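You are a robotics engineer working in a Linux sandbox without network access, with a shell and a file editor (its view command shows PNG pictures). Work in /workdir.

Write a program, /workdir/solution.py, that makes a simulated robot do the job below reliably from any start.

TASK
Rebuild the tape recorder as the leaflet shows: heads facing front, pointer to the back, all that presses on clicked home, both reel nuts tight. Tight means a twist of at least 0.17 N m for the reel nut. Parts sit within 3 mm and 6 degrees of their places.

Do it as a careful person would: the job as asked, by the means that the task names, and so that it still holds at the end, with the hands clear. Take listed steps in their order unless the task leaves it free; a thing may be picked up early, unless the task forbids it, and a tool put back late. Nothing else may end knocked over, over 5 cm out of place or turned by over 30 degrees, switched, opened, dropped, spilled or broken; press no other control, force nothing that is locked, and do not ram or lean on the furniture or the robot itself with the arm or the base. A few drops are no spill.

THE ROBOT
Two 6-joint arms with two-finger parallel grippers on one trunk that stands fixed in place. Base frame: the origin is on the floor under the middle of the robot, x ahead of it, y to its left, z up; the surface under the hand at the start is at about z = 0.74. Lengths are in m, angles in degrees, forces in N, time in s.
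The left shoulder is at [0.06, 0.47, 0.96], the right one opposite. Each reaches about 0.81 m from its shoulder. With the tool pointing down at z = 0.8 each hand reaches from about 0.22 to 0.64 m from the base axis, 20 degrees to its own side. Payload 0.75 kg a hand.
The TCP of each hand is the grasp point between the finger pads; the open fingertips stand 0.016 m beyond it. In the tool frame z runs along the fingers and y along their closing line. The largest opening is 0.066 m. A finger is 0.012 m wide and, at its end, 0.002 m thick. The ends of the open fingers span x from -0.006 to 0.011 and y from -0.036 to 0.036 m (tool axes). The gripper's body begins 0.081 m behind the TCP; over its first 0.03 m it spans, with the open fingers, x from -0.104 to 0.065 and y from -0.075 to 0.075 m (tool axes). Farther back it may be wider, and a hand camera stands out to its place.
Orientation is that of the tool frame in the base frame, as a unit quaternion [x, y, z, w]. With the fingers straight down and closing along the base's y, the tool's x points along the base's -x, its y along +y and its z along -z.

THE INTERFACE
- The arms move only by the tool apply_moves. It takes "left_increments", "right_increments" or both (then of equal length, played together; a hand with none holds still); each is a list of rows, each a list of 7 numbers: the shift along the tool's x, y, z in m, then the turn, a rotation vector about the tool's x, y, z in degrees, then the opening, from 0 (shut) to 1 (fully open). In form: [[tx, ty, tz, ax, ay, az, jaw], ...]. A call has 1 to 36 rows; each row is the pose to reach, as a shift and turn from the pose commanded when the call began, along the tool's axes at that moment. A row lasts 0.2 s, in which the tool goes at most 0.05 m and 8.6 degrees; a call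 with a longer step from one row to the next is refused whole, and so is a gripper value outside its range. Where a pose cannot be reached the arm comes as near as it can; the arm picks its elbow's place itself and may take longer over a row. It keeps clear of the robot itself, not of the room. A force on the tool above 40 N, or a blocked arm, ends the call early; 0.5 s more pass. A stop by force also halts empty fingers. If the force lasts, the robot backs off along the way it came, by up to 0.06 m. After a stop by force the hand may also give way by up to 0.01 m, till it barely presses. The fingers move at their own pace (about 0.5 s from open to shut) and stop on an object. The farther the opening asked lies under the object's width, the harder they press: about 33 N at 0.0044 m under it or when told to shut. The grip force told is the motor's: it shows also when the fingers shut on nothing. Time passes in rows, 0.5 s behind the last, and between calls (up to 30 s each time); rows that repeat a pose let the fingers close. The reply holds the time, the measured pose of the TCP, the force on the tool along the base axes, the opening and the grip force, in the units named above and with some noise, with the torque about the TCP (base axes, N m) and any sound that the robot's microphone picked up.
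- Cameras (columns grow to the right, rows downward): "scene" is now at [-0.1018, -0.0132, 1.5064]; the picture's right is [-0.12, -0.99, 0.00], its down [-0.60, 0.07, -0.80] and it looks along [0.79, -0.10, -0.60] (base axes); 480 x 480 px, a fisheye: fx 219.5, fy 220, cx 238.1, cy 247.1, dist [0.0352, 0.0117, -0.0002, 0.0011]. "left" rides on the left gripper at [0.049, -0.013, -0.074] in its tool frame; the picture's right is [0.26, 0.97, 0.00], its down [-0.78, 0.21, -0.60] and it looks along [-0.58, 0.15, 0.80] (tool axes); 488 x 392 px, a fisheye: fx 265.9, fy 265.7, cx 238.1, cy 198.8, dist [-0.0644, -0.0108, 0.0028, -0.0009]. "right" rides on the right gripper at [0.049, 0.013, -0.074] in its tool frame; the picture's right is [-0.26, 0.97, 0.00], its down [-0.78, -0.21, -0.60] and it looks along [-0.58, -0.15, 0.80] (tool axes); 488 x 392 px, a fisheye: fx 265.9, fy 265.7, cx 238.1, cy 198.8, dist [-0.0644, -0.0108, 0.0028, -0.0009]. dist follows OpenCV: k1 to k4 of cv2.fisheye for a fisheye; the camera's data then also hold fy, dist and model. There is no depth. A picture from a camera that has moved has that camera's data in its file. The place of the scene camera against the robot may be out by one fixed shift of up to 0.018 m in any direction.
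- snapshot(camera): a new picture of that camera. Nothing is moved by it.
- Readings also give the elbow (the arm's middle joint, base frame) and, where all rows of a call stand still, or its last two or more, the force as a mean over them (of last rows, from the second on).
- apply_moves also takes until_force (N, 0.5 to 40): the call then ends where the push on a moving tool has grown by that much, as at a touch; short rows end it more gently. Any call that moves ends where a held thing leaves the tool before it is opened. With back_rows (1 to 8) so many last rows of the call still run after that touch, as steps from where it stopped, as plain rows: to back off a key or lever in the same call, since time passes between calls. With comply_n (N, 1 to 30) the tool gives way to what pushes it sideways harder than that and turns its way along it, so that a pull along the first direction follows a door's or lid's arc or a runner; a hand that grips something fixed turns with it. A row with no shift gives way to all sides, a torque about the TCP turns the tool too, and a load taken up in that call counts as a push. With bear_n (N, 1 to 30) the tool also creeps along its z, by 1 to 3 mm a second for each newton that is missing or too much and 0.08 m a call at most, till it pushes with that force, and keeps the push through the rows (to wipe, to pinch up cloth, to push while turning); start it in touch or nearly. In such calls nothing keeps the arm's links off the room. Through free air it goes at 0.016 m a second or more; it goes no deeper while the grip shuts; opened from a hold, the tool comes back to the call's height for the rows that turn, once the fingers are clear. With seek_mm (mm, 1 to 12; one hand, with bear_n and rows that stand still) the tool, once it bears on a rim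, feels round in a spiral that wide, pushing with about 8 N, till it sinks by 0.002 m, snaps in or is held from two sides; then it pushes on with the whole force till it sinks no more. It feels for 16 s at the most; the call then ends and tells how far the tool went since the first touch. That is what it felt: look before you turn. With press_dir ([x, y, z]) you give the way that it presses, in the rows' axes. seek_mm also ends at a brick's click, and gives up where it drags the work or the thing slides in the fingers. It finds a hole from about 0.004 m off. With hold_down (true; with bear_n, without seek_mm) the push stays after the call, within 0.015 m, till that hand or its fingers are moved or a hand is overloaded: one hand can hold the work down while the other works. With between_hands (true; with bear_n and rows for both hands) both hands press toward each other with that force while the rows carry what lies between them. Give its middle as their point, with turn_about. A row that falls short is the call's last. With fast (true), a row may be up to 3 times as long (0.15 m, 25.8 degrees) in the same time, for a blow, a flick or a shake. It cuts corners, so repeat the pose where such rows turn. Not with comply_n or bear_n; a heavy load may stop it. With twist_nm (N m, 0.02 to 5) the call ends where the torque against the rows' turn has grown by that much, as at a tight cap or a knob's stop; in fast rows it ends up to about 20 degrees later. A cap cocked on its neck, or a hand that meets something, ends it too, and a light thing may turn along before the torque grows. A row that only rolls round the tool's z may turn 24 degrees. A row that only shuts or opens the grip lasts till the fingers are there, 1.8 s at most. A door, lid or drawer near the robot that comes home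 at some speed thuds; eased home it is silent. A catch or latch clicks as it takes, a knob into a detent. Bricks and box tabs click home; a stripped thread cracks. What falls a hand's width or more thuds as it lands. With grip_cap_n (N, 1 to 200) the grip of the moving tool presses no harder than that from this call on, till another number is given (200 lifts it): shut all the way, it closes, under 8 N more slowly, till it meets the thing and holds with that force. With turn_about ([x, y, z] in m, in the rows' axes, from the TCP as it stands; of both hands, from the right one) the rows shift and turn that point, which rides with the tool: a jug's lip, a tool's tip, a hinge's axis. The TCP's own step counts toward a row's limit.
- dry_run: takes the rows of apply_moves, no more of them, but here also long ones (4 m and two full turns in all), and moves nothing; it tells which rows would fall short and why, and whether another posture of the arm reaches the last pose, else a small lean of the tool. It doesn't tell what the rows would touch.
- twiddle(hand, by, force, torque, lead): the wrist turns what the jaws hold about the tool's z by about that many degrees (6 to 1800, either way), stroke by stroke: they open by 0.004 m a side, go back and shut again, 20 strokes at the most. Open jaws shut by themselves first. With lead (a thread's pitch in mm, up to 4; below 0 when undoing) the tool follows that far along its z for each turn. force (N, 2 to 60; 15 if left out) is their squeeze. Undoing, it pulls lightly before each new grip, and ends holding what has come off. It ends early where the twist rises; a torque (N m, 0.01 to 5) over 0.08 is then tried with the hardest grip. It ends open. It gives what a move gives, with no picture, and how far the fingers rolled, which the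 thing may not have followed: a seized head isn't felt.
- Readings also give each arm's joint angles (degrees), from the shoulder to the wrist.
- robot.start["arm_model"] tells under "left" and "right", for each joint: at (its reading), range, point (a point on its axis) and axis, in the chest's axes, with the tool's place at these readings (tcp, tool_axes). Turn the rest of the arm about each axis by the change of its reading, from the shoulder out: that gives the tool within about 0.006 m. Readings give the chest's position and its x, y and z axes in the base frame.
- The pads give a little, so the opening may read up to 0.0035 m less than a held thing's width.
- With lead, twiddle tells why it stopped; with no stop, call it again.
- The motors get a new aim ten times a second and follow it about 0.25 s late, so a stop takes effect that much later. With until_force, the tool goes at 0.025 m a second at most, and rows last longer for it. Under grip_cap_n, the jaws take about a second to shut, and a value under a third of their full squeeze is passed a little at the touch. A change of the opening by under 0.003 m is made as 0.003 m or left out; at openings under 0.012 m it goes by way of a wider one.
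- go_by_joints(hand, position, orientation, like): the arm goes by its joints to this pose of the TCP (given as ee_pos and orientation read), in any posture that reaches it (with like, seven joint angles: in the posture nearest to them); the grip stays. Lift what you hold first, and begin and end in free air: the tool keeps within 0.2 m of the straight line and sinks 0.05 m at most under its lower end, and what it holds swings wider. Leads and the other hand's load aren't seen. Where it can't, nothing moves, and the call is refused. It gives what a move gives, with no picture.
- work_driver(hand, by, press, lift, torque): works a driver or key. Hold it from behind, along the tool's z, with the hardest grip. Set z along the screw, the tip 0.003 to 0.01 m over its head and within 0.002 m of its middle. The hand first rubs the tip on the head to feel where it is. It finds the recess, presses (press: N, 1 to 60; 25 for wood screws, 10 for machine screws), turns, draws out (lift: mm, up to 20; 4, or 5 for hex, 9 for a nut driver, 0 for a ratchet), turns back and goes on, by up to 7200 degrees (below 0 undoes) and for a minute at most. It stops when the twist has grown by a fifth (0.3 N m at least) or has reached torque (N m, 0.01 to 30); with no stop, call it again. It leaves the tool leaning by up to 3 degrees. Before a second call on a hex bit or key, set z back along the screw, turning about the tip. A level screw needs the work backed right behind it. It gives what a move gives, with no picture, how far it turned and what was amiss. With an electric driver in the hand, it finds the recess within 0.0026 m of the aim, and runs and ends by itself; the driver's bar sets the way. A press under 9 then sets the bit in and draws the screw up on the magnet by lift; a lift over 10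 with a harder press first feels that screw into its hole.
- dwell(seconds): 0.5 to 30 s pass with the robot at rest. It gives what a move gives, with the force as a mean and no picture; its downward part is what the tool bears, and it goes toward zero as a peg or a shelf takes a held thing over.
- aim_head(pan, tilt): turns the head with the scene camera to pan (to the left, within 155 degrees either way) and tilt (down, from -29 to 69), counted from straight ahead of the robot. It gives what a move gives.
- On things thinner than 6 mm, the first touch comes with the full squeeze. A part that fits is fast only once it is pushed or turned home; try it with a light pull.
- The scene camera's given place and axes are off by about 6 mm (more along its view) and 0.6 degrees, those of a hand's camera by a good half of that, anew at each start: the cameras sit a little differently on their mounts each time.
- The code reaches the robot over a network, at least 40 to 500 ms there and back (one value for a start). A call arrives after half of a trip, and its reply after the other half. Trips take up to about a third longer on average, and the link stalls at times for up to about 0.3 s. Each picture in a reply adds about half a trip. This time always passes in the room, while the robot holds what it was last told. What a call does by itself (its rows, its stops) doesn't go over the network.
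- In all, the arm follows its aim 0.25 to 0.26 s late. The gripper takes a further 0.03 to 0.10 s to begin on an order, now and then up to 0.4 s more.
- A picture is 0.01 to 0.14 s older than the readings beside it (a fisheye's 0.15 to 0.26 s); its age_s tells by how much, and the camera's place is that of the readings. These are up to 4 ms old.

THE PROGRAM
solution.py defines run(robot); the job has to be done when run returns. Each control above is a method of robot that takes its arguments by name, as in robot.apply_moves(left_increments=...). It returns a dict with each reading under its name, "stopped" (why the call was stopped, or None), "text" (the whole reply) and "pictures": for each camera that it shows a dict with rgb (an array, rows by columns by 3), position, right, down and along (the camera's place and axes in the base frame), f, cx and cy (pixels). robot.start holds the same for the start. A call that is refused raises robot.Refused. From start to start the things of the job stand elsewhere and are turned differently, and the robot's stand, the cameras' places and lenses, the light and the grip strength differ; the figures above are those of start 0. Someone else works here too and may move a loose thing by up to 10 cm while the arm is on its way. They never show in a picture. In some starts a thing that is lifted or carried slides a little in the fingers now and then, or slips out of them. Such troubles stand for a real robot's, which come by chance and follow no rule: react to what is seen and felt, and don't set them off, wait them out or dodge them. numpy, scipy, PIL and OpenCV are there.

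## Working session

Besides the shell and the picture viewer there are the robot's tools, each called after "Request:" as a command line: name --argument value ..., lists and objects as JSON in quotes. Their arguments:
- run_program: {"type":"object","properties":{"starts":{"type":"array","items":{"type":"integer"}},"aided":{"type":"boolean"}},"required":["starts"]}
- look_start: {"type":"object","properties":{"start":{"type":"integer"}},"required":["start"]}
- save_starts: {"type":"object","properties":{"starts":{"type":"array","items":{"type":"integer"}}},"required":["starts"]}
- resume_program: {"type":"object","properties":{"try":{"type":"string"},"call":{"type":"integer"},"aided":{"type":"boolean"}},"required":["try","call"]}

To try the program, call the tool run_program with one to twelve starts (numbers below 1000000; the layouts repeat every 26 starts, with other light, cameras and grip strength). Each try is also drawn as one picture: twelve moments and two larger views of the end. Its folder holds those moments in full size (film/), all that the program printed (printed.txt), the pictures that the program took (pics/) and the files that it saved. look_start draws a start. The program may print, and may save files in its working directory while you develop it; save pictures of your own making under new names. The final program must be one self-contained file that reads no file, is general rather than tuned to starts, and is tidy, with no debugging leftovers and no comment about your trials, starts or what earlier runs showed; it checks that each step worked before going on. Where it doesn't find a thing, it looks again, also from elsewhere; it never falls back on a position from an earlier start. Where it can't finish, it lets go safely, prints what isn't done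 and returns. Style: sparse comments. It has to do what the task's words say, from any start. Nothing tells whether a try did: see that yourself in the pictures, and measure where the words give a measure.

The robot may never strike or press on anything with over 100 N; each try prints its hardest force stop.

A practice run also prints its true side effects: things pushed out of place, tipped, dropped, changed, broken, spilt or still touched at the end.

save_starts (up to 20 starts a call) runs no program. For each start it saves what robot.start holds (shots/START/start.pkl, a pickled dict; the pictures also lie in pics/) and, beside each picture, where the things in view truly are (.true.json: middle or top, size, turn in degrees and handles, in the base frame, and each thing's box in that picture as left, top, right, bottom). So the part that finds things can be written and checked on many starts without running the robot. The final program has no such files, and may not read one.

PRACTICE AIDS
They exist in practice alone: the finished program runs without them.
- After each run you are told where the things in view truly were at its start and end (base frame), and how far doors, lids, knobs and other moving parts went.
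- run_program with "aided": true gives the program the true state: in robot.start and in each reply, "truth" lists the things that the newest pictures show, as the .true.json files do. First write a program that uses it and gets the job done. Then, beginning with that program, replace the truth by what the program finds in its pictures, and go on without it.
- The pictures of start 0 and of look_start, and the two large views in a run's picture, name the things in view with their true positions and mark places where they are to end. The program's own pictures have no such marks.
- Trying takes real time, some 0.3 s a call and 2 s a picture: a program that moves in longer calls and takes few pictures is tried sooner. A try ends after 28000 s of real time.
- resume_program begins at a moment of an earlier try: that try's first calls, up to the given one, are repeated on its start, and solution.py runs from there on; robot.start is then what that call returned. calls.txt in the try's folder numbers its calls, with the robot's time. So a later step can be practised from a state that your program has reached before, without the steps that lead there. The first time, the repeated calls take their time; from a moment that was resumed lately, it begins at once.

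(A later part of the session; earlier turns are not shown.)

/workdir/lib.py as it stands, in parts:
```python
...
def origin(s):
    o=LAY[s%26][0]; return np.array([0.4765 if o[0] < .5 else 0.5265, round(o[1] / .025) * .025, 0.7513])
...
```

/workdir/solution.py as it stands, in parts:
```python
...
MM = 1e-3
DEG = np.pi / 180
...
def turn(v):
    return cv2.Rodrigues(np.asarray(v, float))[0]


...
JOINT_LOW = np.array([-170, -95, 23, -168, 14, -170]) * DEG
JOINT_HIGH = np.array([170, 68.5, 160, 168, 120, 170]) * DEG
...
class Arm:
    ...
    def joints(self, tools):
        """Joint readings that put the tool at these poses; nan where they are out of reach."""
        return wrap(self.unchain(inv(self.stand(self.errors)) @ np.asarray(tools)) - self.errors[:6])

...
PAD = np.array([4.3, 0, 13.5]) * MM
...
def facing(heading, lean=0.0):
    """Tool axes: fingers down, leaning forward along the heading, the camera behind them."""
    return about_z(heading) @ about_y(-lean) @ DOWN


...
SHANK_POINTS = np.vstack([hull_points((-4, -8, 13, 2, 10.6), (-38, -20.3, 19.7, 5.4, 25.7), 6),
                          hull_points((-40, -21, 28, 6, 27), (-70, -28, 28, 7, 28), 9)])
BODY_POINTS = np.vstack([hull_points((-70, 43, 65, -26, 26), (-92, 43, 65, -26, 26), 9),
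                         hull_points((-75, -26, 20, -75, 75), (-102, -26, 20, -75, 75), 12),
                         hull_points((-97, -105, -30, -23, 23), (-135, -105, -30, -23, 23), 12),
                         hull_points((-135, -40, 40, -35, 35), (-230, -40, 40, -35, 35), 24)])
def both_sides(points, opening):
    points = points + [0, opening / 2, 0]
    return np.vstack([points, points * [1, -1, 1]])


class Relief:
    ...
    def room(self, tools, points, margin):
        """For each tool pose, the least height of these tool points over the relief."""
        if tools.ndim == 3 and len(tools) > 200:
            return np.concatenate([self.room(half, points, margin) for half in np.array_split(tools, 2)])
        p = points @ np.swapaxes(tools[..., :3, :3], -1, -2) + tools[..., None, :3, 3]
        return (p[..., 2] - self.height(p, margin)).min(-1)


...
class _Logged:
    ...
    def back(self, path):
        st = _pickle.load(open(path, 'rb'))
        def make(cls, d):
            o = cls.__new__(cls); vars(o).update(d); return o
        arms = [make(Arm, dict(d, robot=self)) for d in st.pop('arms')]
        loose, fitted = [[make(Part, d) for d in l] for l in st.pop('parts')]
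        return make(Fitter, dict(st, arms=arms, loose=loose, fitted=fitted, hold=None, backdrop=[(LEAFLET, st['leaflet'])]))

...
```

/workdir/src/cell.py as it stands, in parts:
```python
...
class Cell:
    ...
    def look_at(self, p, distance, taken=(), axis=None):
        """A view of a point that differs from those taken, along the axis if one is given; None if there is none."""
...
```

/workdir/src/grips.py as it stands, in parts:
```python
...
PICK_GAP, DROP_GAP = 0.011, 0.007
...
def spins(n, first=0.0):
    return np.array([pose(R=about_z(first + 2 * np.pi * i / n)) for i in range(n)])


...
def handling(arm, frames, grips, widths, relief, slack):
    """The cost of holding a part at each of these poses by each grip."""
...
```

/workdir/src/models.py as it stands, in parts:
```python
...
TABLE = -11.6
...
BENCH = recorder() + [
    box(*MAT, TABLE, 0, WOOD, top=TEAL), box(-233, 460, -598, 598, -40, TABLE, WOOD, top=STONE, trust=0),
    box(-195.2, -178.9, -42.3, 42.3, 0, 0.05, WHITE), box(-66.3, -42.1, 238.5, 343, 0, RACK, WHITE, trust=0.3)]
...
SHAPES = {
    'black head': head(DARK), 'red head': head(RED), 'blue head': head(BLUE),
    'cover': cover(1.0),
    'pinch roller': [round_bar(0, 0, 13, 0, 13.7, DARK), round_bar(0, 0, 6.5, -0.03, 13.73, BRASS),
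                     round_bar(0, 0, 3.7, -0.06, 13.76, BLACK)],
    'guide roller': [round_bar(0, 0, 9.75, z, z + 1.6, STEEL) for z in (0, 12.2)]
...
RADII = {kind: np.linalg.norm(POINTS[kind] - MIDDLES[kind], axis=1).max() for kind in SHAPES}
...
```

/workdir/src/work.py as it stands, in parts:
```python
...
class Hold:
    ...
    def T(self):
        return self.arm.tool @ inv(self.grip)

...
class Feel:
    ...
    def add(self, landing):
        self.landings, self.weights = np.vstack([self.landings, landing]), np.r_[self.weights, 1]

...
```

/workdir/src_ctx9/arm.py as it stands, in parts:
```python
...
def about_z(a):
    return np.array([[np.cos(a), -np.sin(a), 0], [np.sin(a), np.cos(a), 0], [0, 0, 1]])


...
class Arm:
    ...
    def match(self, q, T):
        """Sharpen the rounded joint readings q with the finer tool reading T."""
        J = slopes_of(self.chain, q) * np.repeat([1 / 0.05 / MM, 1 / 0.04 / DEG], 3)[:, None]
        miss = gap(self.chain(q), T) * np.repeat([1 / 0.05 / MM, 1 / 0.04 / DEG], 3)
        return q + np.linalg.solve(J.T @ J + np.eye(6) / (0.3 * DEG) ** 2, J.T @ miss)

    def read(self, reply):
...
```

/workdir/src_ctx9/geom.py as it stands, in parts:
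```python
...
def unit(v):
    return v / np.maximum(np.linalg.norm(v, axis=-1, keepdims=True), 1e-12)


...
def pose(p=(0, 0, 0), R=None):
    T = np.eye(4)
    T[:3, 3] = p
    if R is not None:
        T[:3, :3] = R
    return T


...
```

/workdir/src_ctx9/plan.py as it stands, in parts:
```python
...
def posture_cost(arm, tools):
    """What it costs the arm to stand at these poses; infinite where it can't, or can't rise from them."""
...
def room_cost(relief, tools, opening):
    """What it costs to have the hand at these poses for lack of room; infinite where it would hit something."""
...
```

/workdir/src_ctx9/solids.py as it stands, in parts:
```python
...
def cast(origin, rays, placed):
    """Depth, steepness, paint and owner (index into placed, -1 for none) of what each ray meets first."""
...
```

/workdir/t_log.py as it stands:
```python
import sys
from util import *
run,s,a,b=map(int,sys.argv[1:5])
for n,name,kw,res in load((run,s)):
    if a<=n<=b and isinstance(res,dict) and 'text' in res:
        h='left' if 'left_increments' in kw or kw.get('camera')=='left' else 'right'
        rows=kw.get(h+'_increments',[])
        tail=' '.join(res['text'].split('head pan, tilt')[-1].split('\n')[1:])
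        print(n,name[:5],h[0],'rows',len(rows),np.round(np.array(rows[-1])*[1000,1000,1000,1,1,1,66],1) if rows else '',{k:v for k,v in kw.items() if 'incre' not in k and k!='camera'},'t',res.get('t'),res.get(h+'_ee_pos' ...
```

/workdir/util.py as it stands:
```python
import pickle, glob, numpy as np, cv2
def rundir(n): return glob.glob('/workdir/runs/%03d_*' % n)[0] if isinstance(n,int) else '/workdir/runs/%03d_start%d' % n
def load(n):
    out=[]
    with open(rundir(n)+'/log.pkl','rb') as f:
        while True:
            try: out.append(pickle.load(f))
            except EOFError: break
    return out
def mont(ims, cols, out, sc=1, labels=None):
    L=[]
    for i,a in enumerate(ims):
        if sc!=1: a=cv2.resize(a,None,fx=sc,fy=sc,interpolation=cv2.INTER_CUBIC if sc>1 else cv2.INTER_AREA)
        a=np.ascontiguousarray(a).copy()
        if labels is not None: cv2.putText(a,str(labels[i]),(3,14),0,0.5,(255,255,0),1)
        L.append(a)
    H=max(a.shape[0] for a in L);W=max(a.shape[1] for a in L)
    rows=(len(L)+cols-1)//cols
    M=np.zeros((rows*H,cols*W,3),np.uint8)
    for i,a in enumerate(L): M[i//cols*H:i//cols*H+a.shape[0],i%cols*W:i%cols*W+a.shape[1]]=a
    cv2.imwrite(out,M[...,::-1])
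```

```bash
cd /workdir && python t_log.py 16 174 509 518 | cut -c1-200; python t_log.py 16 165 566 580 | cut -c1-200; python t_log.py 16 171 345 353 | cut -c1-330; sed -n 320,324p runs/016_start171/out.txt | cut -c1-200;  cat runs/01[46]_start*/out.txt | grep -a -A1 "over nut" | grep -a peck | awk '{for(i=1;i<=NF;i++) if($i=="F") print $(i-1)}' | tr -d ']' | sort -n | tr '\n' ' '
```

```text
509 apply r rows 8 [-0.6  0.1 -0.3  0.  -0.  -0.   0. ] {} t 975.9 [0.5212, 0.0073, 0.8706] F [-1.8, -3.1, 2.7] op 0.0224 32.9 None 
510 apply r rows 3 [-5.1  0.   9.5  0.1 -1.1 -0.4  0. ] {} t 977.2 [0.5219, 0.0069, 0.8682] F [-13.0, -14.8, 7.7] op 0.0224 32.6 None 
511 apply r rows 2 [ 17.1   1.4 -26.3   0.4   2.7   0.7   0. ] {} t 978.4 [0.5217, 0.0068, 0.8684] F [2.3, 3.3, -3.9] op 0.0224 32.8 None 
512 snaps r rows 0  {} t None None F None op None None None 
513 apply r rows 2 [-2.7 -2.2  5.8 -0.1 -0.7 -0.3  0. ] {} t 980.0 [0.5238, 0.009, 0.878] F [-7.0, -7.6, -0.2] op 0.0224 33.2 None 
514 apply r rows 1 [ 0.   0.   0.   0.   0.   0.  29.4] {} t 981.2 [0.5241, 0.0089, 0.8807] F [-12.4, -13.2, -0.2] op 0.0294 0.1 None 
515 apply r rows 3 [ 23.    1.5 -38.8   0.5   1.7   0.6  29.4] {} t 982.5 [0.5248, 0.0093, 0.9069] F [-1.5, -0.9, -2.6] op 0.0294 0.1 None 
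516 apply r rows 3 [-0.3  0.5 -1.  -0.5 -1.   0.2 29.4] {} t 983.8 [0.5251, 0.0095, 0.927] F [-11.0, -12.0, -1.6] op 0.0294 0.0 None 
517 apply r rows 1 [ 0.  0.  0.  0.  0.  0. 66.] {} t 985.0 [0.5253, 0.0099, 0.9263] F [-10.9, -12.0, -1.9] op 0.0659 0.1 None 
518 snaps r rows 0  {} t None None F None op None None None 
566 apply r rows 8 [-0.1 -2.3 -0.1 -2.3  0.1  3.2  0. ] {} t 1072.6 [0.5664, 0.007, 0.8685] F [3.1, 2.4, 10.1] op 0.0222 32.1 None 
567 apply r rows 8 [-0.2 -1.9 -0.1 -1.8  0.   2.5  0. ] {} t 1074.9 [0.5663, 0.0077, 0.8684] F [3.7, 3.2, 9.8] op 0.0222 33.3 None 
568 apply r rows 8 [ 0.8 -1.4  0.6 -2.8  0.1  3.9  0. ] {} t 1077.2 [0.5656, 0.0086, 0.8685] F [-11.7, -16.2, 6.8] op 0.0222 33.6 None 
569 apply r rows 3 [ 30.2  13.  -27.3   5.9   1.5  -7.5   0. ] {} t 1078.5 [0.5666, 0.0061, 0.8693] F [20.4, 20.4, -8.3] op 0.0222 32.7 None 
570 apply r rows 3 [ 6.4 -8.6 -6.9  0.5  0.6 -0.2  0. ] {} t 1079.8 [0.5652, 0.0049, 0.8698] F [0.5, -1.5, -18.3] op 0.0222 33.2 None 
571 apply r rows 3 [ 2.5 -0.5 -2.  -0.   0.3  0.5  0. ] {} t 1081.1 [0.5648, 0.0046, 0.8699] F [-1.9, -6.7, -19.4] op 0.0222 32.8 None 
572 apply r rows 3 [ 3.  -0.6 -2.3  0.   0.4 -0.   0. ] {} t 1082.3 [0.5644, 0.0038, 0.87] F [3.6, 1.9, -17.2] op 0.0222 32.7 None 
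573 apply r rows 30 [-274.9  143.6  -69.1  -98.5    3.6  133.2    0. ] {} t 1084.2 [0.5593, 0.0009, 0.8706] F [-9.4, -9.1, -3.9] op 0.0222 32.9 stopped in row 6 (right hand): the force on the tool pas
574 apply r rows 29 [-244.4  160.   -59.4  -81.5    9.2  126.1    0. ] {} t 1085.8 [0.5583, 0.0006, 0.871] F [0.9, 0.5, -1.3] op 0.0222 33.2 stopped in row 5 (right hand): the force on the tool passed
575 apply r rows 22 [-249.1  150.   -70.1  -30.8    2.2   50.4    0. ] {} t 1087.5 [0.5568, -0.0004, 0.8722] F [-9.1, -10.5, -4.6] op 0.0222 33.2 stopped in row 5 (right hand): the force on the tool p
576 apply r rows 2 [-3.2  0.7  2.8 -0.1 -0.3 -0.1  0. ] {} t 1088.6 [0.5568, -0.0003, 0.8721] F [-6.8, -8.1, -2.2] op 0.0222 32.7 None stops so far: 3, the hardest at 40 N
577 apply r rows 2 [ 3.1 -0.8 -2.7 -0.   0.3  0.1  0. ] {} t 1089.8 [0.5571, -0.0001, 0.872] F [9.2, 10.4, 3.1] op 0.0222 32.8 None stops so far: 3, the hardest at 40 N
578 apply r rows 1 [ 0.   0.   0.   0.   0.   0.  29.2] {} t 1090.8 [0.5574, 0.0004, 0.8713] F [6.8, 7.9, 0.5] op 0.0293 0.0 None stops so far: 3, the hardest at 40 N
579 apply r rows 3 [ 19.6  -3.4 -25.8   0.3   1.2  -0.   29.2] {} t 1092.1 [0.5588, 0.0009, 0.8937] F [3.1, 4.1, -2.7] op 0.0293 0.1 None stops so far: 3, the hardest at 40 N
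580 apply r rows 3 [ 10.6  -1.  -13.9  -0.   -0.    0.1  29.2] {} t 1093.3 [0.56, 0.0018, 0.9179] F [-7.4, -7.6, -2.3] op 0.0293 0.0 None stops so far: 3, the hardest at 40 N
345 snaps l rows 0  {} t None None F None op None None None 
346 apply l rows 2 [ 6.2 -2.9 -6.2 -0.4  0.3  0.  66. ] {} t 614.3 [0.628, 0.0866, 0.8361] F [-12.5, 9.1, 1.4] op 0.066 0.0 None 
347 apply l rows 3 [ 17.7   5.5 -31.4  -0.4   1.1   0.   66. ] {} t 615.4 [0.6274, 0.0865, 0.8551] F [3.5, -1.2, -4.0] op 0.066 0.1 None 
348 apply l rows 3 [  6.    1.1 -12.6  -0.1  -0.2   0.2  66. ] {} t 616.7 [0.6282, 0.0863, 0.8781] F [-6.8, 3.8, -2.0] op 0.066 0.1 None 
349 apply l rows 2 [-5.  -1.8  6.3  0.4 -0.6 -0.1 66. ] {} t 618.0 [0.6282, 0.086, 0.8771] F [8.0, -4.3, 0.5] op 0.066 0.0 None 
350 apply l rows 3 [ 4.5  1.  -9.9  0.2 -0.8  0.4 66. ] {} t 619.1 [0.6284, 0.0858, 0.9224] F [-20.7, 16.3, 6.3] op 0.066 0.0 None 
351 apply l rows 2 [ 16.4   2.1 -29.   -0.8   2.1  -0.6  66. ] {} t 620.1 [0.6262, 0.0881, 0.9034] F [11.8, -8.1, -1.5] op 0.066 0.0 stopped in row 1 (left hand): the force on the tool passed its limit at 40 N (the readings are from after the stop); the commanded pose is now the measured one stops so far: 1, the hardest at 40 N 
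352 apply l rows 11 [-27.8  -7.8   2.3  -0.6  10.1  -0.6  66. ] {} t 622.9 [0.6081, 0.101, 0.8938] F [11.7, -8.9, -2.1] op 0.066 0.0 None stops so far: 1, the hardest at 40 N
353 snaps l rows 0  {} t None None F None op None None None 
352 t623 l travel miss [ 2.1 -1.8 11.9 -0.6 -0.9  0.1] F [12. -9. -2.] open 66.0 | stops so far: 1, the hardest at 40 N
353 look l sup 0.00 corr [0. 0. 0. 0. 0. 0.]
354 t625 l travel miss [-2.2  0.3 -2.4 -0.1  0.3  0.2] F [-1.  1.  2.] open 66.0 | stops so far: 1, the hardest at 40 N
355 look l sup 0.94 corr [ 0.1 -0.7  2.3 -0.  -1.1  0.1]
356 t632 l travel miss [-0.5  1.9 -0.7  0.2  0.3 -0.1] F [-12.   5.   1.] open 66.0 | stops so far: 1, the hardest at 40 N
-6.1 -5.4 -5.1 -4.7 -4.6 -2.6 -2.3 -2.3 -2.3 -1.9 -1.7 -1.7 -1.6 -1.6 -1.4 -1.4 -1.3 -1.2 -1.2 -1.1 -0.8 -0.8 -0.6 -0.5 -0.5 -0.3 -0.3 -0.2 -0.2 -0.2 -0.1     0.1 0.1 0.2 0.3 0.4 0.4 0.5 0.6 0.6 0.6 0.7 1.3 2.1 2.4 2.8 7.6 7.7 8.2 8.3 8.4 8.7 8.7 8.8 8.8 9.2 9.2 9.4 9.4 9.5 9.6 9.6 9.6 9.7 9.8 9.8 
```

```bash
cd /workdir && cat > t_q.py <<'E'
import sys
from util import *
run,s,a,b=map(int,sys.argv[1:5])
for n,name,kw,res in load((run,s)):
    if a<=n<=b and isinstance(res,dict) and name=='apply_moves':
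        h='left' if 'left_increments' in kw else 'right'
        rows=kw.get(h+'_increments',[])
        print(n,h[0],len(rows),np.round(np.array(rows[-1])*[1000,1000,1000,1,1,1,66],1),res.get(h+'_ee_pos'),res[h+'_joint angles'],'F',res.get(h+'_wrist_force'))
    if a<=n<=b and name=='snapshot': print(n,'snap',np.round(res['pictures'][kw['camera']]['position'],4))
E
python t_q.py 16 174 501 518 | cut -c1-200; python t_q.py 16 171 344 352 | cut -c1-200
```

```text
501 snap [0.5386 0.0048 0.976 ]
502 r 3 [-9.8  0.9 13.4 -0.1 -1.2  0.8  0. ] [0.5205, 0.006, 0.8731] [48.6, 56.9, 0.0, 36.9, -10.1, 63.2, -158.4] F [-5.2, -7.1, 0.7]
503 r 2 [ 6.6 -3.  -5.9  0.1  1.2 -0.9  0. ] [0.5222, 0.0084, 0.8803] [48.7, 57.5, 0.0, 34.4, -10.1, 64.6, -158.9] F [-11.2, -14.0, -0.9]
504 r 2 [  3.3   0.3 -10.4   0.2   0.7   0.5   0. ] [0.5192, 0.0074, 0.874] [48.9, 56.6, 0.0, 37.4, -10.6, 62.7, -158.2] F [13.6, 14.9, -0.9]
505 r 8 [-7.6  9.1 22.1 -0.4 -0.9  0.2  0. ] [0.523, 0.0082, 0.8725] [48.6, 56.6, 0.0, 37.9, -10.2, 61.2, -158.9] F [6.8, 7.8, 8.6]
506 r 8 [-1.6 -9.7 -1.   0.2  0.  -0.4  0. ] [0.5222, 0.009, 0.8733] [48.8, 57.5, 0.0, 36.0, -10.5, 62.8, -158.5] F [-3.5, -5.8, 3.6]
507 r 8 [-0.6 -0.  -0.3  0.  -0.  -0.   0. ] [0.5233, 0.0106, 0.8732] [48.8, 57.4, 0.0, 36.2, -10.5, 62.0, -158.5] F [7.6, 7.2, 6.7]
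508 r 8 [-0.2  3.   0.  -0.1 -0.   0.2  0. ] [0.5219, 0.009, 0.873] [48.8, 57.0, 0.0, 37.0, -10.5, 62.1, -158.5] F [1.1, 0.8, 5.1]
509 r 8 [-0.6  0.1 -0.3  0.  -0.  -0.   0. ] [0.5212, 0.0073, 0.8706] [48.7, 56.3, 0.0, 38.8, -10.5, 60.9, -158.3] F [-1.8, -3.1, 2.7]
510 r 3 [-5.1  0.   9.5  0.1 -1.1 -0.4  0. ] [0.5219, 0.0069, 0.8682] [48.6, 57.2, 0.0, 37.3, -10.1, 62.0, -158.8] F [-13.0, -14.8, 7.7]
511 r 2 [ 17.1   1.4 -26.3   0.4   2.7   0.7   0. ] [0.5217, 0.0068, 0.8684] [48.6, 57.2, 0.0, 37.4, -10.2, 62.0, -158.7] F [2.3, 3.3, -3.9]
512 snap [0.5378 0.0047 0.9563]
513 r 2 [-2.7 -2.2  5.8 -0.1 -0.7 -0.3  0. ] [0.5238, 0.009, 0.878] [48.6, 57.2, 0.0, 35.8, -10.2, 62.8, -158.6] F [-7.0, -7.6, -0.2]
514 r 1 [ 0.   0.   0.   0.   0.   0.  29.4] [0.5241, 0.0089, 0.8807] [48.6, 57.4, 0.0, 34.8, -10.2, 63.7, -158.6] F [-12.4, -13.2, -0.2]
515 r 3 [ 23.    1.5 -38.8   0.5   1.7   0.6  29.4] [0.5248, 0.0093, 0.9069] [48.6, 56.7, 0.0, 31.2, -10.0, 67.3, -158.9] F [-1.5, -0.9, -2.6]
516 r 3 [-0.3  0.5 -1.  -0.5 -1.   0.2 29.4] [0.5251, 0.0095, 0.927] [48.6, 57.1, 0.0, 26.9, -9.8, 70.8, -159.3] F [-11.0, -12.0, -1.6]
517 r 1 [ 0.  0.  0.  0.  0.  0. 66.] [0.5253, 0.0099, 0.9263] [48.6, 57.6, 0.0, 25.9, -9.8, 71.4, -159.4] F [-10.9, -12.0, -1.9]
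518 snap [0.5399 0.005  1.0142]
344 l 5 [ 2.6  0.4  3.4  0.9  1.1  0.3 66. ] [0.6276, 0.0872, 0.8326] [36.4, 64.4, 0.0, 30.8, -9.5, 58.4, -152.1] F [-9.2, 8.6, 1.3]
345 snap [0.6409 0.1037 0.9191]
346 l 2 [ 6.2 -2.9 -6.2 -0.4  0.3  0.  66. ] [0.628, 0.0866, 0.8361] [36.4, 64.3, 0.0, 30.3, -9.5, 58.9, -152.1] F [-12.5, 9.1, 1.4]
347 l 3 [ 17.7   5.5 -31.4  -0.4   1.1   0.   66. ] [0.6274, 0.0865, 0.8551] [36.4, 63.7, 0.0, 27.8, -9.0, 62.0, -153.0] F [3.5, -1.2, -4.0]
348 l 3 [  6.    1.1 -12.6  -0.1  -0.2   0.2  66. ] [0.6282, 0.0863, 0.8781] [36.4, 62.7, 0.0, 25.6, -8.9, 64.5, -153.4] F [-6.8, 3.8, -2.0]
349 l 2 [-5.  -1.8  6.3  0.4 -0.6 -0.1 66. ] [0.6282, 0.086, 0.8771] [36.4, 63.3, 0.0, 24.5, -8.8, 65.1, -153.7] F [8.0, -4.3, 0.5]
350 l 3 [ 4.5  1.  -9.9  0.2 -0.8  0.4 66. ] [0.6284, 0.0858, 0.9224] [36.3, 62.8, 0.0, 17.3, -8.4, 71.1, -154.7] F [-20.7, 16.3, 6.3]
351 l 2 [ 16.4   2.1 -29.   -0.8   2.1  -0.6  66. ] [0.6262, 0.0881, 0.9034] [36.3, 63.3, 0.0, 19.5, -8.5, 70.4, -154.7] F [11.8, -8.1, -1.5]
352 l 11 [-27.8  -7.8   2.3  -0.6  10.1  -0.6  66. ] [0.6081, 0.101, 0.8938] [37.6, 44.6, 0.0, 61.4, -19.9, 38.6, -141.7] F [11.7, -8.9, -2.1]
```

```bash
cd /workdir && awk '/===== cap/,/===== knob/' runs/016_start168/out.txt | grep -a -v -E "travel miss| look |refit|found" | cut -c1-170 | head -60; cat runs/016_start*/out.txt | grep -a MOUNTED | awk '{$1="";$2="";$3=""; sub(/ F \[.*/,""); print}' | sort | uniq -c
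```

```text
===== cap
   plan cap cost 0.0 right SEAT w 15 [ -99 -328    6] hd 7 lean +0 -> [ -30 -116  100] hd 29 lean +0 
      sighted 0.79 [ 0.8 -0.1  0.  -0.  -0.   0. ] cap at [ -98.3 -327.8    5. ] yaw -1 tilt 0 TRUE off [-0.2  0.8 -0.3] yaw 12 tilt 0
296 t600 r at the grasp [-0.5  0.4  1.2] F [ 2. -1.  3.] open 25.6 
      over cap at [ -32.4 -113.5  119.5] yaw 22 tilt 1 TRUE off [ 0.9 -0.5  0.2] yaw 37 tilt 1
304 t612 r peck cap aim [0. 0.] level 0.0 landed [ 1.6  0.1 -0.7] F [-1.  0.  6.] open 13.7 
305 t614 r peck cap aim [-0.5 -0. ] level -0.3 landed [ 0.4 -0.1 -5.3] F [ 1. -1.  2.] open 13.7 
306 t616 r down [ 0.9 -0.   1.7] F [ 1. -0.  6.] open 13.7 
307 t617 r push 8 [ 0.3 -0.3  2.8] F [-6. -4. 17.] open 13.7 | heard: snap
311 t622 r MOUNTED cap clicked True F [-1. -1. -5.] open 20.7 
===== cap
   plan cap cost 0.8 right SEAT w 15 [ 131 -226    6] hd -145 lean -20 -> [-68 -80 100] hd -15 lean -19 
      sighted 0.84 [ 0.7 -0.5  0.   0.   0.   0. ] cap at [ 132. -227.    5.] yaw -0 tilt 0 TRUE off [-0.5  1.  -0.3] yaw 85 tilt 0
321 t651 r at the grasp [ 0.1 -0.5  0.1] F [3. 0. 3.] open 25.6 
      over cap at [-67.4 -80.7 116.8] yaw 131 tilt 0 TRUE off [ 0.9 -0.3  3.9] yaw -143 tilt 2
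331 t667 r peck cap aim [0. 0.] level 0.0 landed [ 0.3  0.1 -3.6] F [3. 1. 4.] open 13.7 
332 t668 r down [ 0.1 -0.2 -0.2] F [1. 1. 4.] open 13.7 
333 t669 r push 8 [-0.3 -0.7  0.7] F [ 9.  5. 10.] open 13.7 
334 t670 r push 13 [-0.1 -0.8  0.7] F [-2. -2. 22.] open 13.7 
335 t672 r push 18 [ 0.1 -0.8  0.6] F [-7. -5. 29.] open 13.7 | heard: snap
339 t677 r MOUNTED cap clicked True F [-1. -0. -5.] open 20.7 
===== cap
   plan cap cost 10.0 right rest w 15 [-221 -145   -6] hd -77 lean +44 -> [-120 -331   10] hd -90 lean -45 cramped
      sighted 0.56 [-0.2 -7.   0.4 -0.   0.  -0. ] cap at [-220.6 -153.7   -6.2] yaw 178 tilt 180 TRUE off [-0.9  6.7 -0.1] yaw 99 tilt 180
351 t704 r at the grasp [-0.6 -0.4  3.7] F [-2.  2. 11.] open 22.1 
360 t719 r set down [0.5 0.6 6.3] F [-13.  -2.  23.] open 13.5 
   plan cap cost 3.6 right SEAT w 15 [-120 -330    7] hd -89 lean +39 -> [-30 116 100] hd -165 lean -50 
      sighted 0.56 [ 0.4 -0.7 -0.  -0.   0.  -4.8] cap at [-119.3 -331.5    7.4] yaw 98 tilt 90 TRUE off [-0.2  1.5 -0.7] yaw 92 tilt 86
377 t763 r at the grasp [ 0.3 -1.1  0.4] F [-5. -4.  2.] open 25.9 
      over cap at [-30.1 116.8 116.5] yaw 15 tilt 2 TRUE off [-0.4  0.2  2.2] yaw -14 tilt 2
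388 t784 r peck cap aim [0. 0.] level 0.0 landed [-0.1  0.7 -0.9] F [2. 3. 5.] open 14.0 
389 t786 r peck cap aim [ 0.  -0.5] level -0.2 landed [ 0.2 -0.1 -0.6] F [-1.  1.  5.] open 14.0 
390 t789 r peck cap aim [-1.  -0.3] level -0.3 landed [-0.8 -0.2 -0.9] F [1. 2. 5.] open 14.0 
391 t791 r peck cap aim [-1.1  0.5] level -0.5 landed [-0.3 -0.  -0.9] F [-2. -3.  5.] open 14.0 
392 t793 r peck cap aim [-1.3  1. ] level -0.5 landed [-1.3  1.8 -0.7] F [-0. -0.  4.] open 14.0 
393 t796 r peck cap aim [-0.3 -1.7] level -0.6 landed [ 0.2 -2.3 -0.8] F [-3. -3.  6.] open 14.0 
394 t798 r peck cap aim [1.2 0.3] level -0.7 landed [ 2.2  0.3 -1.2] F [-1. -2.  4.] open 14.0 
395 t800 r peck cap aim [ 0.7 -0.5] level -0.8 landed [ 1.5 -1.7 -0.8] F [-3. -4.  6.] open 14.0 
396 t802 r peck cap aim [0.6 1.4] level -0.8 landed [ 0.9  1.1 -1.9] F [-1. -4.  5.] open 14.0 
      over cap at [-31.5 112.8 118.1] yaw 15 tilt 2 TRUE off [0.  0.2 2.6] yaw -14 tilt 3
403 t811 r peck cap aim [0.2 0. ] level -1.2 landed [ 1.5  0.5 -1.5] F [1. 3. 4.] open 14.0 
404 t813 r peck cap aim [-0.4 -0.4] level -1.2 landed [-0.3  0.8 -1.4] F [2. 1. 4.] open 14.0 
405 t816 r peck cap aim [-0.  -1.2] level -1.2 landed [ 0.4 -0.6 -1.4] F [-2. -3.  6.] open 14.0 
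406 t818 r peck cap aim [-0.8 -1. ] level -1.3 landed [-0.4 -0.2 -1.4] F [-1. -3.  6.] open 14.0 
407 t820 r peck cap aim [0.1 0.1] level -1.3 landed [ 0.3  1.1 -1.9] F [1. 2. 3.] open 14.0 
408 t822 r peck cap aim [0.4 0.5] level -1.4 landed [ 1.1  0.9 -2.4] F [-2. -3.  5.] open 14.0 
409 t825 r peck cap aim [0.6 1.2] level -1.4 landed [ 0.7  2.  -2.5] F [ 0. -0.  4.] open 14.0 
410 t827 r peck cap aim [0.9 1.3] level -1.3 landed [-0.1  1.4 -2.5] F [-3. -5.  6.] open 14.0 
411 t829 r peck cap aim [1.1 1.8] level -1.3 landed [ 1.9  1.8 -4.8] F [1. 4. 3.] open 14.0 
412 t831 r down [2.  2.5 0.4] F [ -7. -12.   3.] open 14.0 
413 t832 r push 8 [0.5 0.4 3.6] F [-6. -9. 16.] open 14.0 
414 t833 r push 13 [ 0.9 -0.2  3.6] F [-2. -3. 23.] open 14.0 
415 t835 r push 18 [ 1.  -0.5  3.8] F [-4. -7. 30.] open 14.0 
      on post [69.3] [ 0.4  0.5 -0.8  0.   0.   0. ] cap at [-29.6 116.5  98.5] yaw 15 tilt 0 TRUE off [ 0.1 -0.5  3.2] yaw -3 tilt 0
431 t862 l push 6 [0.5 0.9 2.8] F [ 3. -3.  9.] open 0.0 | heard: snap
433 t865 l MOUNTED cap clicked True F [-1.  2. -4.] open 0.0 
===== knob
     12    MOUNTED black head clicked False
     12    MOUNTED blue head clicked False
     36    MOUNTED cap clicked True
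     12    MOUNTED cover clicked True
     24    MOUNTED guide roller clicked False
     11    MOUNTED knob clicked True
     20    MOUNTED nut clicked False
     11    MOUNTED pinch roller clicked False
     23    MOUNTED platform clicked False
     12    MOUNTED red head clicked False
     11    MOUNTED red reel clicked False
     11    MOUNTED silver reel clicked False
```

```bash
cd /workdir && ls runs/016_start168 | head -40 | tr '\n' ' '; cat > t_tr.py <<'E'
import sys
from lib import *
run,s=int(sys.argv[1]),int(sys.argv[2]); name=sys.argv[3]; p=np.array(eval(sys.argv[4]))
last=None
for n,nm,kw,res in load((run,s)):
    if isinstance(res,dict) and res.get('truth') and nm in('snapshot','start'):
        for t in res['truth']:
            c=(np.array(t['centre'])-origin(s))*1000
            if name in t['name'] and np.linalg.norm(c[:2]-p)<15:
                line=(t['name'],c.round(1).tolist(),t.get('yaw'),t.get('tilt'))
                if line!=last: print(n,line)
                last=line
E
python t_tr.py 16 168 cap "[-68,-80]" | head; python t_tr.py 16 168 pinch "[-68,-80]" | head;  python t_tr.py 16 168 cap "[-30,-116]" | head; python t_tr.py 16 172 cap "[-68,-80]" | head; python t_log.py 16 168 330 339 | cut -c1-220
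```

```text
calls.txt film film.png keep_117.pkl keep_177.pkl keep_205.pkl keep_231.pkl keep_257.pkl keep_286.pkl keep_311.pkl keep_339.pkl keep_35.pkl keep_433.pkl keep_470.pkl keep_497.pkl keep_528.pkl keep_557.pkl keep_586.pkl keep_725.pkl keep_78.pkl keep_948.pkl log.pkl out.txt pics printed.txt solution.py 327 ('roller cap', [-66.5, -81.0, 120.7], 127.0, 2)
341 ('roller cap', [-67.5, -80.0, 101.7], 127.0, 0)
221 ('rubber pinch roller', [-67.5, -82.0, 121.7], -151.0, 1)
231 ('rubber pinch roller', [-67.5, -80.0, 86.7], -151.0, 0)
302 ('roller cap', [-31.5, -114.0, 119.7], -53.0, 1)
313 ('roller cap', [-29.5, -116.0, 99.7], -54.0, 0)
288 ('roller cap', [-68.5, -79.0, 120.7], -104.0, 1)
301 ('roller cap', [-67.5, -80.0, 99.7], -107.0, 0)
330 apply r rows 2 [  4.3  -0.7 -10.4  -0.7  -0.7  -0.8   0. ] {} t 664.5 [0.4714, -0.1628, 0.8733] F [13.7, 9.2, -0.9] op 0.0137 33.3 None 
331 apply r rows 8 [-7.  -0.6 22.3  1.   1.1  0.3  0. ] {} t 666.8 [0.4716, -0.1624, 0.8669] F [2.7, 1.0, 4.4] op 0.0137 33.0 None 
332 apply r rows 2 [-1.4  0.3  2.6  0.   0.   0.3  0. ] {} t 667.9 [0.4714, -0.1627, 0.8628] F [0.8, 1.1, 3.7] op 0.0137 32.8 None 
333 apply r rows 3 [-3.2 -1.9  1.5  0.4 -0.9 -0.1  0. ] {} t 669.2 [0.4712, -0.1631, 0.8618] F [8.0, 5.2, 9.9] op 0.0137 33.2 None 
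334 apply r rows 3 [-7.2 -0.8 19.2  1.4  0.9  0.5  0. ] {} t 670.5 [0.4714, -0.1632, 0.8618] F [-1.5, -1.5, 22.9] op 0.0137 32.8 None 
335 apply r rows 3 [-3.2 -1.5  9.2  0.8  0.3  0.9  0. ] {} t 671.9 [0.4716, -0.1632, 0.8617] F [-8.3, -7.1, 29.3] op 0.0137 32.8 None heard: snap
336 apply r rows 2 [ 15.5   3.1 -38.4  -3.1  -1.1  -1.7   0. ] {} t 673.0 [0.471, -0.1629, 0.8619] F [13.1, 7.5, 2.9] op 0.0137 32.9 None heard: pop
337 apply r rows 1 [ 0.   0.   0.   0.   0.   0.  20.7] {} t 674.2 [0.4713, -0.163, 0.8619] F [11.8, 8.2, 1.2] op 0.0207 0.1 None 
338 apply r rows 3 [ 10.    0.2 -27.4  -1.1  -0.8   0.2  20.7] {} t 675.5 [0.471, -0.163, 0.8804] F [-0.1, -1.6, -4.3] op 0.0207 0.1 None 
339 apply r rows 3 [  5.4  -1.  -12.4   0.1   0.2   0.2  20.7] {} t 676.9 [0.4705, -0.1632, 0.8937] F [-0.7, -0.4, -4.6] op 0.0207 0.1 None 
```

```bash
cd /workdir && cat > t_heard.py <<'E'
import glob,sys,re
from collections import Counter
from util import *
C=Counter()
for d in sorted(glob.glob('runs/01[46]_start*')):
    run,s=int(d[5:8]),int(d.split('start')[1])
    steps=[]; 
    lines=open(d+'/out.txt',errors='ignore').read().split('\n')
    cur=None; where={}
    for l in lines:
        if l.startswith('====='): cur=l[6:]
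        m=re.match(r'(\d+) ',l)
        if m: where[int(m.group(1))]=(cur,l[:70])
    seq=[]
    for n,name,kw,res in load((run,s)):
        if isinstance(res,dict) and res.get('heard'):
            k=max([m for m in where if m<=n],default=None)
            h=str(res['heard']); C[h]+=1
            if h!='snap' and h!="['snap']": print(run,s,n,h,where.get(k))
print(C)
E
timeout 550 python t_heard.py | cut -c1-170 | tail -50; cat runs/016_start168/calls.txt | sed -n 335,337p | cut -c1-300
```

```text
14 115 534 thud ('cap', '531 t984 l TRAVEL CUT [  8.9  -2.  123.   -2.1  -0.3   0.9] F [ 0. -1.')
16 168 336 pop ('cap', '335 t672 r push 18 [ 0.1 -0.8  0.6] F [-7. -5. 29.] open 13.7 | heard:')
Counter({'snap': 188, 'thud': 1, 'pop': 1})
335 671.9 s apply_moves
336 673.0 s apply_moves
337 674.2 s apply_moves
```

```bash
cd /workdir && cat > t_far.py <<'E'
import pickle,numpy as np,glob,re
from lib import *
# all parts behind the deck in the known layouts, from survey prints
seen=set()
for d in sorted(glob.glob('runs/01[46]_start*')):
    s=int(d.split('start')[1])
    if s%26 in seen: continue
    seen.add(s%26)
    txt=open(d+'/out.txt',errors='ignore').read().split('=====')[0]
    far=[]
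    for m in re.finditer(r'found (\d+) lead (-?\d+) (.*?) at \[(.*?)\] yaw (\S+) tilt (\d+)',txt):
        p=np.array(m.group(4).split(),float)
        if p[0]>112 or p[0]<-200 or abs(p[1])>392: far.append('%s %s t%s'%(m.group(3),p.round().astype(int),m.group(6)))
    print(s%26,origin(s)[:2],far)
print(sorted(set(range(26))-seen))
E
python t_far.py | sort -n | cut -c1-260
```

```text
0 [0.48 0.12] []
[20, 21, 22, 23, 24, 25]
1 [ 0.48 -0.03] []
2 [0.53 0.03] []
3 [ 0.53 -0.03] []
4 [ 0.53 -0.03] ['pinch roller [-206 -359    4] t42', 'knob [-219  278    0] t90', 'cap [-219  -65   -7] t0']
5 [ 0.53 -0.08] ['pinch roller [-210 -100    2] t28', 'guide roller [-218   16   -5] t0', 'platform [165 -65   2] t9']
6 [0.53 0.03] []
7 [0.53 0.03] ['platform [124 209   6] t0', 'knob [-214   -2    0] t90', 'cap [ 132 -204    5] t0']
8 [0.48 0.12] []
9 [0.53 0.08] ['platform [-203  105    5] t21', 'knob [164 150  -3] t0', 'cap [-219  -56   -7] t0', 'guide roller [ 133 -173    7] t0']
10 [0.53 0.03] ['knob [-68 412   0] t90', 'cap [-224  -46   -7] t0', 'guide roller [ -12 -410   -5] t0', 'pinch roller [ 152 -131    1] t33']
11 [0.53 0.08] []
12 [ 0.53 -0.08] []
13 [0.53 0.08] []
14 [0.53 0.03] []
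15 [ 0.48 -0.03] ['platform [ 126 -197    6] t0', 'guide roller [ 160 -259   -5] t0']
16 [0.48 0.08] ['platform [174 217  -5] t0', 'pinch roller [ 169 -254   -5] t0', 'cap [-207 -212   -7] t0']
17 [0.48 0.08] []
18 [0.48 0.08] ['pinch roller [ 171 -292   -5] t0', 'cap [ 140 -174    5] t0']
19 [ 0.48 -0.03] []
```

```bash
cd /workdir && cat > t_reach.py <<'E'
import sys,glob
G={}; exec(open('/workdir/solution.py').read(),G); globals().update(G)
class R: pass
D=G['_Logged'].__new__(G['_Logged']); D._r=R(); G['DEV']=D; D.truth=None
np.set_printoptions(precision=1,suppress=True,linewidth=200)
def keeps(d): return sorted(glob.glob('runs/%s/keep_*.pkl'%d),key=lambda f:int(f.split('_')[-1][:-4]))
CASES={5:('016_start161','platform',(165.5,-65,1),52.2),8:('014_start138','cap',(171.2,-55.7,-6),14.7),10:('016_start166','pinch roller',(151,-131,1),26),15:('016_start171','knob',(167,101,-2),22)}
if __name__=='__main__':
  for lay,(d,kind,p,w) in CASES.items():
    cell=D.back(keeps(d)[0]); p=np.array(p)*MM
    cell.loose=[q for q in cell.loose if np.linalg.norm(q.middle-p)>.02]
    print('LAYOUT',lay,kind,'leaflet',cell.backdrop[0][1][:3,3]/MM,np.arctan2(*cell.backdrop[0][1][1::-1,0])/DEG)
    relief=cell.relief()
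    for arm in cell.arms:
        par=np.array([(h,lean,roll) for h in range(-180,180,5) for lean in range(-50,52,2) for roll in range(-30,31,6)])
        Rs=np.array([facing(h*DEG,l*DEG)@turn(X*r*DEG) for h,l,r in par])
        tools=np.tile(np.eye(4),(len(Rs),1,1)); tools[:,:3,:3]=Rs; tools[:,:3,3]=p+Z*.002-Rs@PAD
        q=arm.joints(tools); ok=((q>JOINT_LOW-np.array([0,0,6,0,0,0])*DEG)&(q<JOINT_HIGH+np.array([0,2,0,0,0,0])*DEG)).all(1)
        if not ok.any(): print(' ',arm.name,'none'); continue
        o=w*MM+.007; t=tools[ok]
        rows=np.c_[par[ok],q[ok][:,[1,2,4]]/DEG,relief.room(t,both_sides(SHANK_POINTS,o),0)/MM,relief.room(t,BODY_POINTS,0)/MM]
        print(' ',arm.name,ok.sum(),'least lean',np.degrees(np.arccos(-t[:,2,2])).min().round())
        for roll in (0,12,24):
            r=rows[np.abs(rows[:,2])==roll]
            if len(r): print(r[np.argsort(-r[:,6:].min(1))[:2]].round(1))
E
timeout 500 python t_reach.py
```

```text
LAYOUT 5 platform leaflet [267.5   2.5 -11.6] -12.032113697747288
  left none
  right 2144 least lean 33.0
[[ 25.   36.    0.   69.6  35.8  38.9 -39.2 -33.1]
 [ 20.   36.    0.   70.1  34.8  39.9 -39.2 -33.1]]
[[-175.   -32.    12.    69.3   36.4   40.5  -31.1  -35.3]
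 [-170.   -32.    12.    69.5   36.1   40.8  -32.7  -35.3]]
[[-180.   -28.    24.    69.5   37.1   40.4  -35.1  -35.4]
 [   0.    30.   -24.    70.    35.9   39.2  -25.1  -38.4]]
LAYOUT 8 cap leaflet [237.5 -10.  -11.6] 2.2918311805232916
  left 1672 least lean 36.0
[[-35.   38.    0.   69.7  38.3  34.9 -44.4 -43.6]
 [-30.   38.    0.   69.9  37.9  35.4 -44.4 -43.6]]
[[-10.   36.   12.   70.1  37.3  36.  -37.4 -46. ]
 [-20.   36.   12.   70.3  37.   36.3 -37.4 -46. ]]
[[-180.   -28.   -24.    70.    37.8   37.8  -32.9  -42.4]
 [-175.   -28.   -24.    69.5   38.8   36.5  -37.9  -42.4]]
  right none
LAYOUT 10 pinch roller leaflet [262.5  12.5 -11.6] 13.75098708313976
  left none
  right 1644 least lean 36.0
[[ 10.   44.    0.   69.5  40.   34.2 -47.6 -47.1]
 [ 25.   38.    0.   70.3  35.5  37.1 -48.  -26.5]]
[[  0.   38.  -12.   69.7  37.5  35.5 -39.1 -36.6]
 [ 10.   36.  -12.   70.3  35.4  37.1 -39.6 -30.2]]
[[-10.   30.  -24.   70.1  35.8  36.9 -27.4 -26.2]
 [-15.   30.  -24.   70.1  35.8  37.  -27.4 -29.3]]
LAYOUT 15 knob leaflet [235.   32.5 -11.6] 4.010704565915763
  left 3893 least lean 27.0
[[-30.   30.    0.   68.7  35.5  43.4 -33.5 -26. ]
 [-25.   30.    0.   69.2  34.4  44.5 -33.5 -26. ]]
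[[175.  -24.  -12.   70.1  32.3  48.4 -19.6 -13.7]
 [170.  -24.  -12.   70.   32.4  48.4 -23.4 -11.5]]
[[-175.   -16.   -24.    70.4   32.1   48.8   -0.4   -4.6]
 [-180.   -18.   -24.    69.7   34.1   47.3   -2.8   -4.8]]
  right none
```

```bash
cd /workdir && cp -r src src_ctx10 && cat > t_rake0.py <<'E'
from t_reach import *
import itertools
UPEND=np.array([[0,0,1],[1,0,0],[0,1,0.]])
ends=np.array([(x,62,z) for x in (-18.7,18.7) for z in (0,15)])*MM
def rgrip(lean):
    R=facing((90 if lean>0 else 270)*DEG,lean*DEG); return pose(np.array([0,-53,7.5])*MM-R@PAD,R)
cov=np.vstack([s.points[s.ends] for s in SHAPES['cover']]); cov=(cov[:,0]+(cov[:,1]-cov[:,0])*np.linspace(0,1,13)[:,None,None]).reshape(-1,3)
for lay,(d,kind,p,w) in CASES.items():
    cell=D.back(keeps(d)[0]); p=np.array(p)*MM
    cover=[q for q in cell.loose if q.kind=='cover'][0]
    cell.loose=[q for q in cell.loose if np.linalg.norm(q.middle-p)>.02]
    relief=cell.relief(); r=RADII[kind]
    print('LAYOUT',lay,kind,'cover',cover.T[:3,3]/MM,np.arctan2(cover.T[1,0],cover.T[0,0])/DEG)
    for arm in cell.arms:
      for lean in (-45,-40,45,50,55):
        grip=rgrip(lean); rows=[]
        for h,b,ro in itertools.product(range(30,91,5),range(-10,26,5),(-8,0,8)):
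            R=facing(-arm.side*h*DEG,b*DEG)@turn(X*ro*DEG)@UPEND
            out=about_z(-arm.side*h*DEG)[:,0]
            e=ends@R.T; face=R@np.array([0,62,15])*MM
            a=p+out*(r+.008)-face; a[2]=(TABLE+3.5)*MM-e[:,2].min()
            x=.142-e[:,0].min(); a[0]=max(a[0],x)
            b2=a-out*(a[0]-x)/max(out[0],.3); b2[0]=x; c=b2.copy(); c[1]=arm.side*.17-face[1]
            P=np.vstack([a,np.linspace(b2,c,8)])
            frames=np.array([pose(q,R) for q in P]); tools=frames@grip
            pc=posture_cost(arm,tools).max()
            if not np.isfinite(pc): continue
            rc=room_cost(relief,tools,.0374).max(); cr=relief.room(frames,cov,0).min()
            if np.isfinite(rc) and cr>.002: rows.append((pc+rc+((90-h)/30)**2+.5*(ro/8)**2+(b/20)**2,h,b,ro,pc,rc,*(arm.joints(tools[0])/DEG)))
        if rows: print(' ',arm.name,lean,len(rows),np.array(min(rows)),'pick',handling(arm,cover.T@spins(2),grip[None],np.array([.0374]),relief,PICK_GAP).ravel())
E
timeout 550 python t_rake0.py
```

```text
LAYOUT 5 platform cover [-155.5  337.5    0. ] 172.0041817585589
  right -45 68 [  1.8  65.   10.    8.    0.4   0.   20.2  58.4  47.8  56.7  37.9 -75.3] pick [inf inf]
  right -40 72 [  1.8  70.   10.    8.    0.6   0.   18.2  60.4  46.7  67.5  42.9 -87.8] pick [inf inf]
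  right 45 66 [  1.8  70.   10.    8.    0.6   0.   18.7  60.5  44.9  58.5  43.5 100.1] pick [inf inf]
  right 50 62 [  1.9  65.   10.    8.    0.4   0.   20.7  58.9  45.1  46.9  40.3 113.6] pick [inf inf]
  right 55 51 [  1.9  70.   15.    8.    0.4   0.   19.   58.8  45.7  50.4  44.2 107.1] pick [inf inf]
LAYOUT 8 cap cover [-121.1  340.7   -0. ] 165.23369806312039
  left -45 84 [  1.3  75.   10.   -8.    0.3   0.   27.9  57.   50.8  51.5  41.3 -83.4] pick [ 1. inf]
  left -40 82 [  1.2  75.    5.   -8.    0.4   0.   28.5  59.3  46.1  49.2  42.7 -80.5] pick [0.8 1.4]
  left 45 45 [  1.3  70.    5.   -8.    0.3   0.   30.2  57.5  48.   38.6  38.8 111.5] pick [2.  2.1]
  left 50 54 [  1.3  75.   10.   -8.    0.3   0.   28.5  57.3  48.6  42.2  42.8 104.8] pick [2.4 2.6]
  left 55 55 [  1.4  75.   10.   -8.    0.4   0.   29.5  58.5  43.6  32.1  46.5 114.6] pick [2.9 4.6]
  right -45 1 [  8.3  45.   25.   -8.    2.9   1.1  37.8  67.4  41.   80.9  14.8 -81. ] pick [inf inf]
  right 45 1 [ 7.4 45.  25.  -8.   2.9  0.2 37.9 67.3 42.8 88.5 14.6 91.2] pick [inf inf]
  right 50 1 [  7.   45.   25.   -8.    2.7   0.   37.8  67.8  38.3  54.   17.8 125.6] pick [inf inf]
LAYOUT 10 pinch roller cover [-153.   285.3    0. ] 143.984807122479
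  right -45 86 [  1.6  70.   10.    8.    0.4   0.   23.1  58.6  47.7  55.5  40.9 -81.6] pick [inf inf]
  right -40 94 [  1.6  70.   10.    8.    0.4   0.   22.2  58.4  51.1  66.9  40.  -92.7] pick [inf inf]
  right 45 87 [ 1.6 70.  10.   8.   0.4  0.  22.7 58.4 49.4 57.2 40.4 96. ] pick [inf inf]
  right 50 75 [  1.6  70.   10.    8.    0.4   0.   23.6  59.   45.3  46.   42.8 106.8] pick [inf inf]
  right 55 64 [  1.8  70.   15.    8.    0.3   0.   23.   56.7  50.1  48.2  41.  104.1] pick [inf inf]
LAYOUT 15 knob cover [-150.6  321.     0. ] 70.196845025414
  left -45 123 [  0.9  80.    5.   -8.    0.3   0.   26.6  57.1  46.8  49.5  44.8 -77.6] pick [inf inf]
  left -40 138 [  0.9  70.    5.    0.    0.4   0.   25.2  59.4  45.2  55.5  42.1 -71. ] pick [inf inf]
  left 45 122 [  1.   80.    5.   -8.    0.3   0.   26.2  56.9  48.7  50.8  44.2 100.4] pick [inf inf]
  left 50 109 [  1.   80.    5.   -8.    0.3   0.   27.2  57.7  44.3  41.5  46.9 109.2] pick [inf inf]
  left 55 99 [  1.1  80.   10.   -8.    0.2   0.   26.6  55.5  48.8  42.9  45.2 107.2] pick [inf inf]
```

```bash
cd /workdir && cat > t_cover.py <<'E'
from t_reach import *
from lib import origin
class Got(Exception): pass
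done=set()
for d in sorted(glob.glob('runs/01[46]_start*')):
    s=int(d.split('start')[1]); o=tuple(origin(s)[:2].round(3))
    if o in done: continue
    done.add(o)
    cell=D.back(keeps(d[5:])[0])
    def travel(arm,goal,hold=None): raise Got(arm,goal)
    cell.travel=travel
    ys=np.arange(-160,161,20); out=[]
    cams=[]
    for p in [(165,110,-8),(165,0,-8),(165,-110,-8)]:
        try: cell.look_at(np.array(p)*MM,float(sys.argv[1])); out.append('none')
        except Got as g:
            arm,goal=g.args; cams.append(goal@arm.mount); out.append(arm.name[0]+str((cams[-1][:3,3]/MM).round().astype(int)))
    rows=[]
    for x in (150,168):
        P=np.array([(x,y,-5) for y in ys])*MM; n=np.zeros(len(ys),int)
        for C in cams:
            r=unit(P-C[:3,3]); dep=cast(C[:3,3],r,[(BENCH,np.eye(4))])[0]
            n+=(dep>np.linalg.norm(P-C[:3,3],axis=1))&(r@C[:3,2]>np.cos(40*DEG))
        rows.append(''.join(map(str,n)))
    print(o,out,rows)
E
timeout 550 python t_cover.py 0.24 | cut -c1-200
```

```text
(np.float64(0.476), np.float64(0.125)) ['l[181 200 214]', 'l[181  90 214]', 'r[  83 -165  211]'] ['22222333333333222', '22222333333333222']
(np.float64(0.526), np.float64(0.025)) ['l[150 208 210]', 'l[125  91 210]', 'r[  77 -139  214]'] ['22222333333333222', '22222333333333222']
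(np.float64(0.526), np.float64(0.075)) ['l[146 209 210]', 'l[146  99 210]', 'r[  83 -165  211]'] ['22222333333333222', '22222333333333222']
(np.float64(0.476), np.float64(0.075)) ['l[174 208 211]', 'l[174  98 211]', 'r[  89 -168  212]'] ['22222333333333222', '22222333333333222']
(np.float64(0.476), np.float64(-0.025)) ['l[162 207 212]', 'r[ 76 -27 213]', 'r[ 168 -203  213]'] ['22222333333322222', '12222233333322222']
(np.float64(0.526), np.float64(-0.025)) ['l[152 200 214]', 'r[ 91 -59 212]', 'r[  78 -148  212]'] ['22223333333333222', '22223333333333222']
(np.float64(0.526), np.float64(-0.075)) ['l[119 188 214]', 'r[ 97 -57 215]', 'r[ 124 -148  225]'] ['22223333333333222', '22223333333333222']
```

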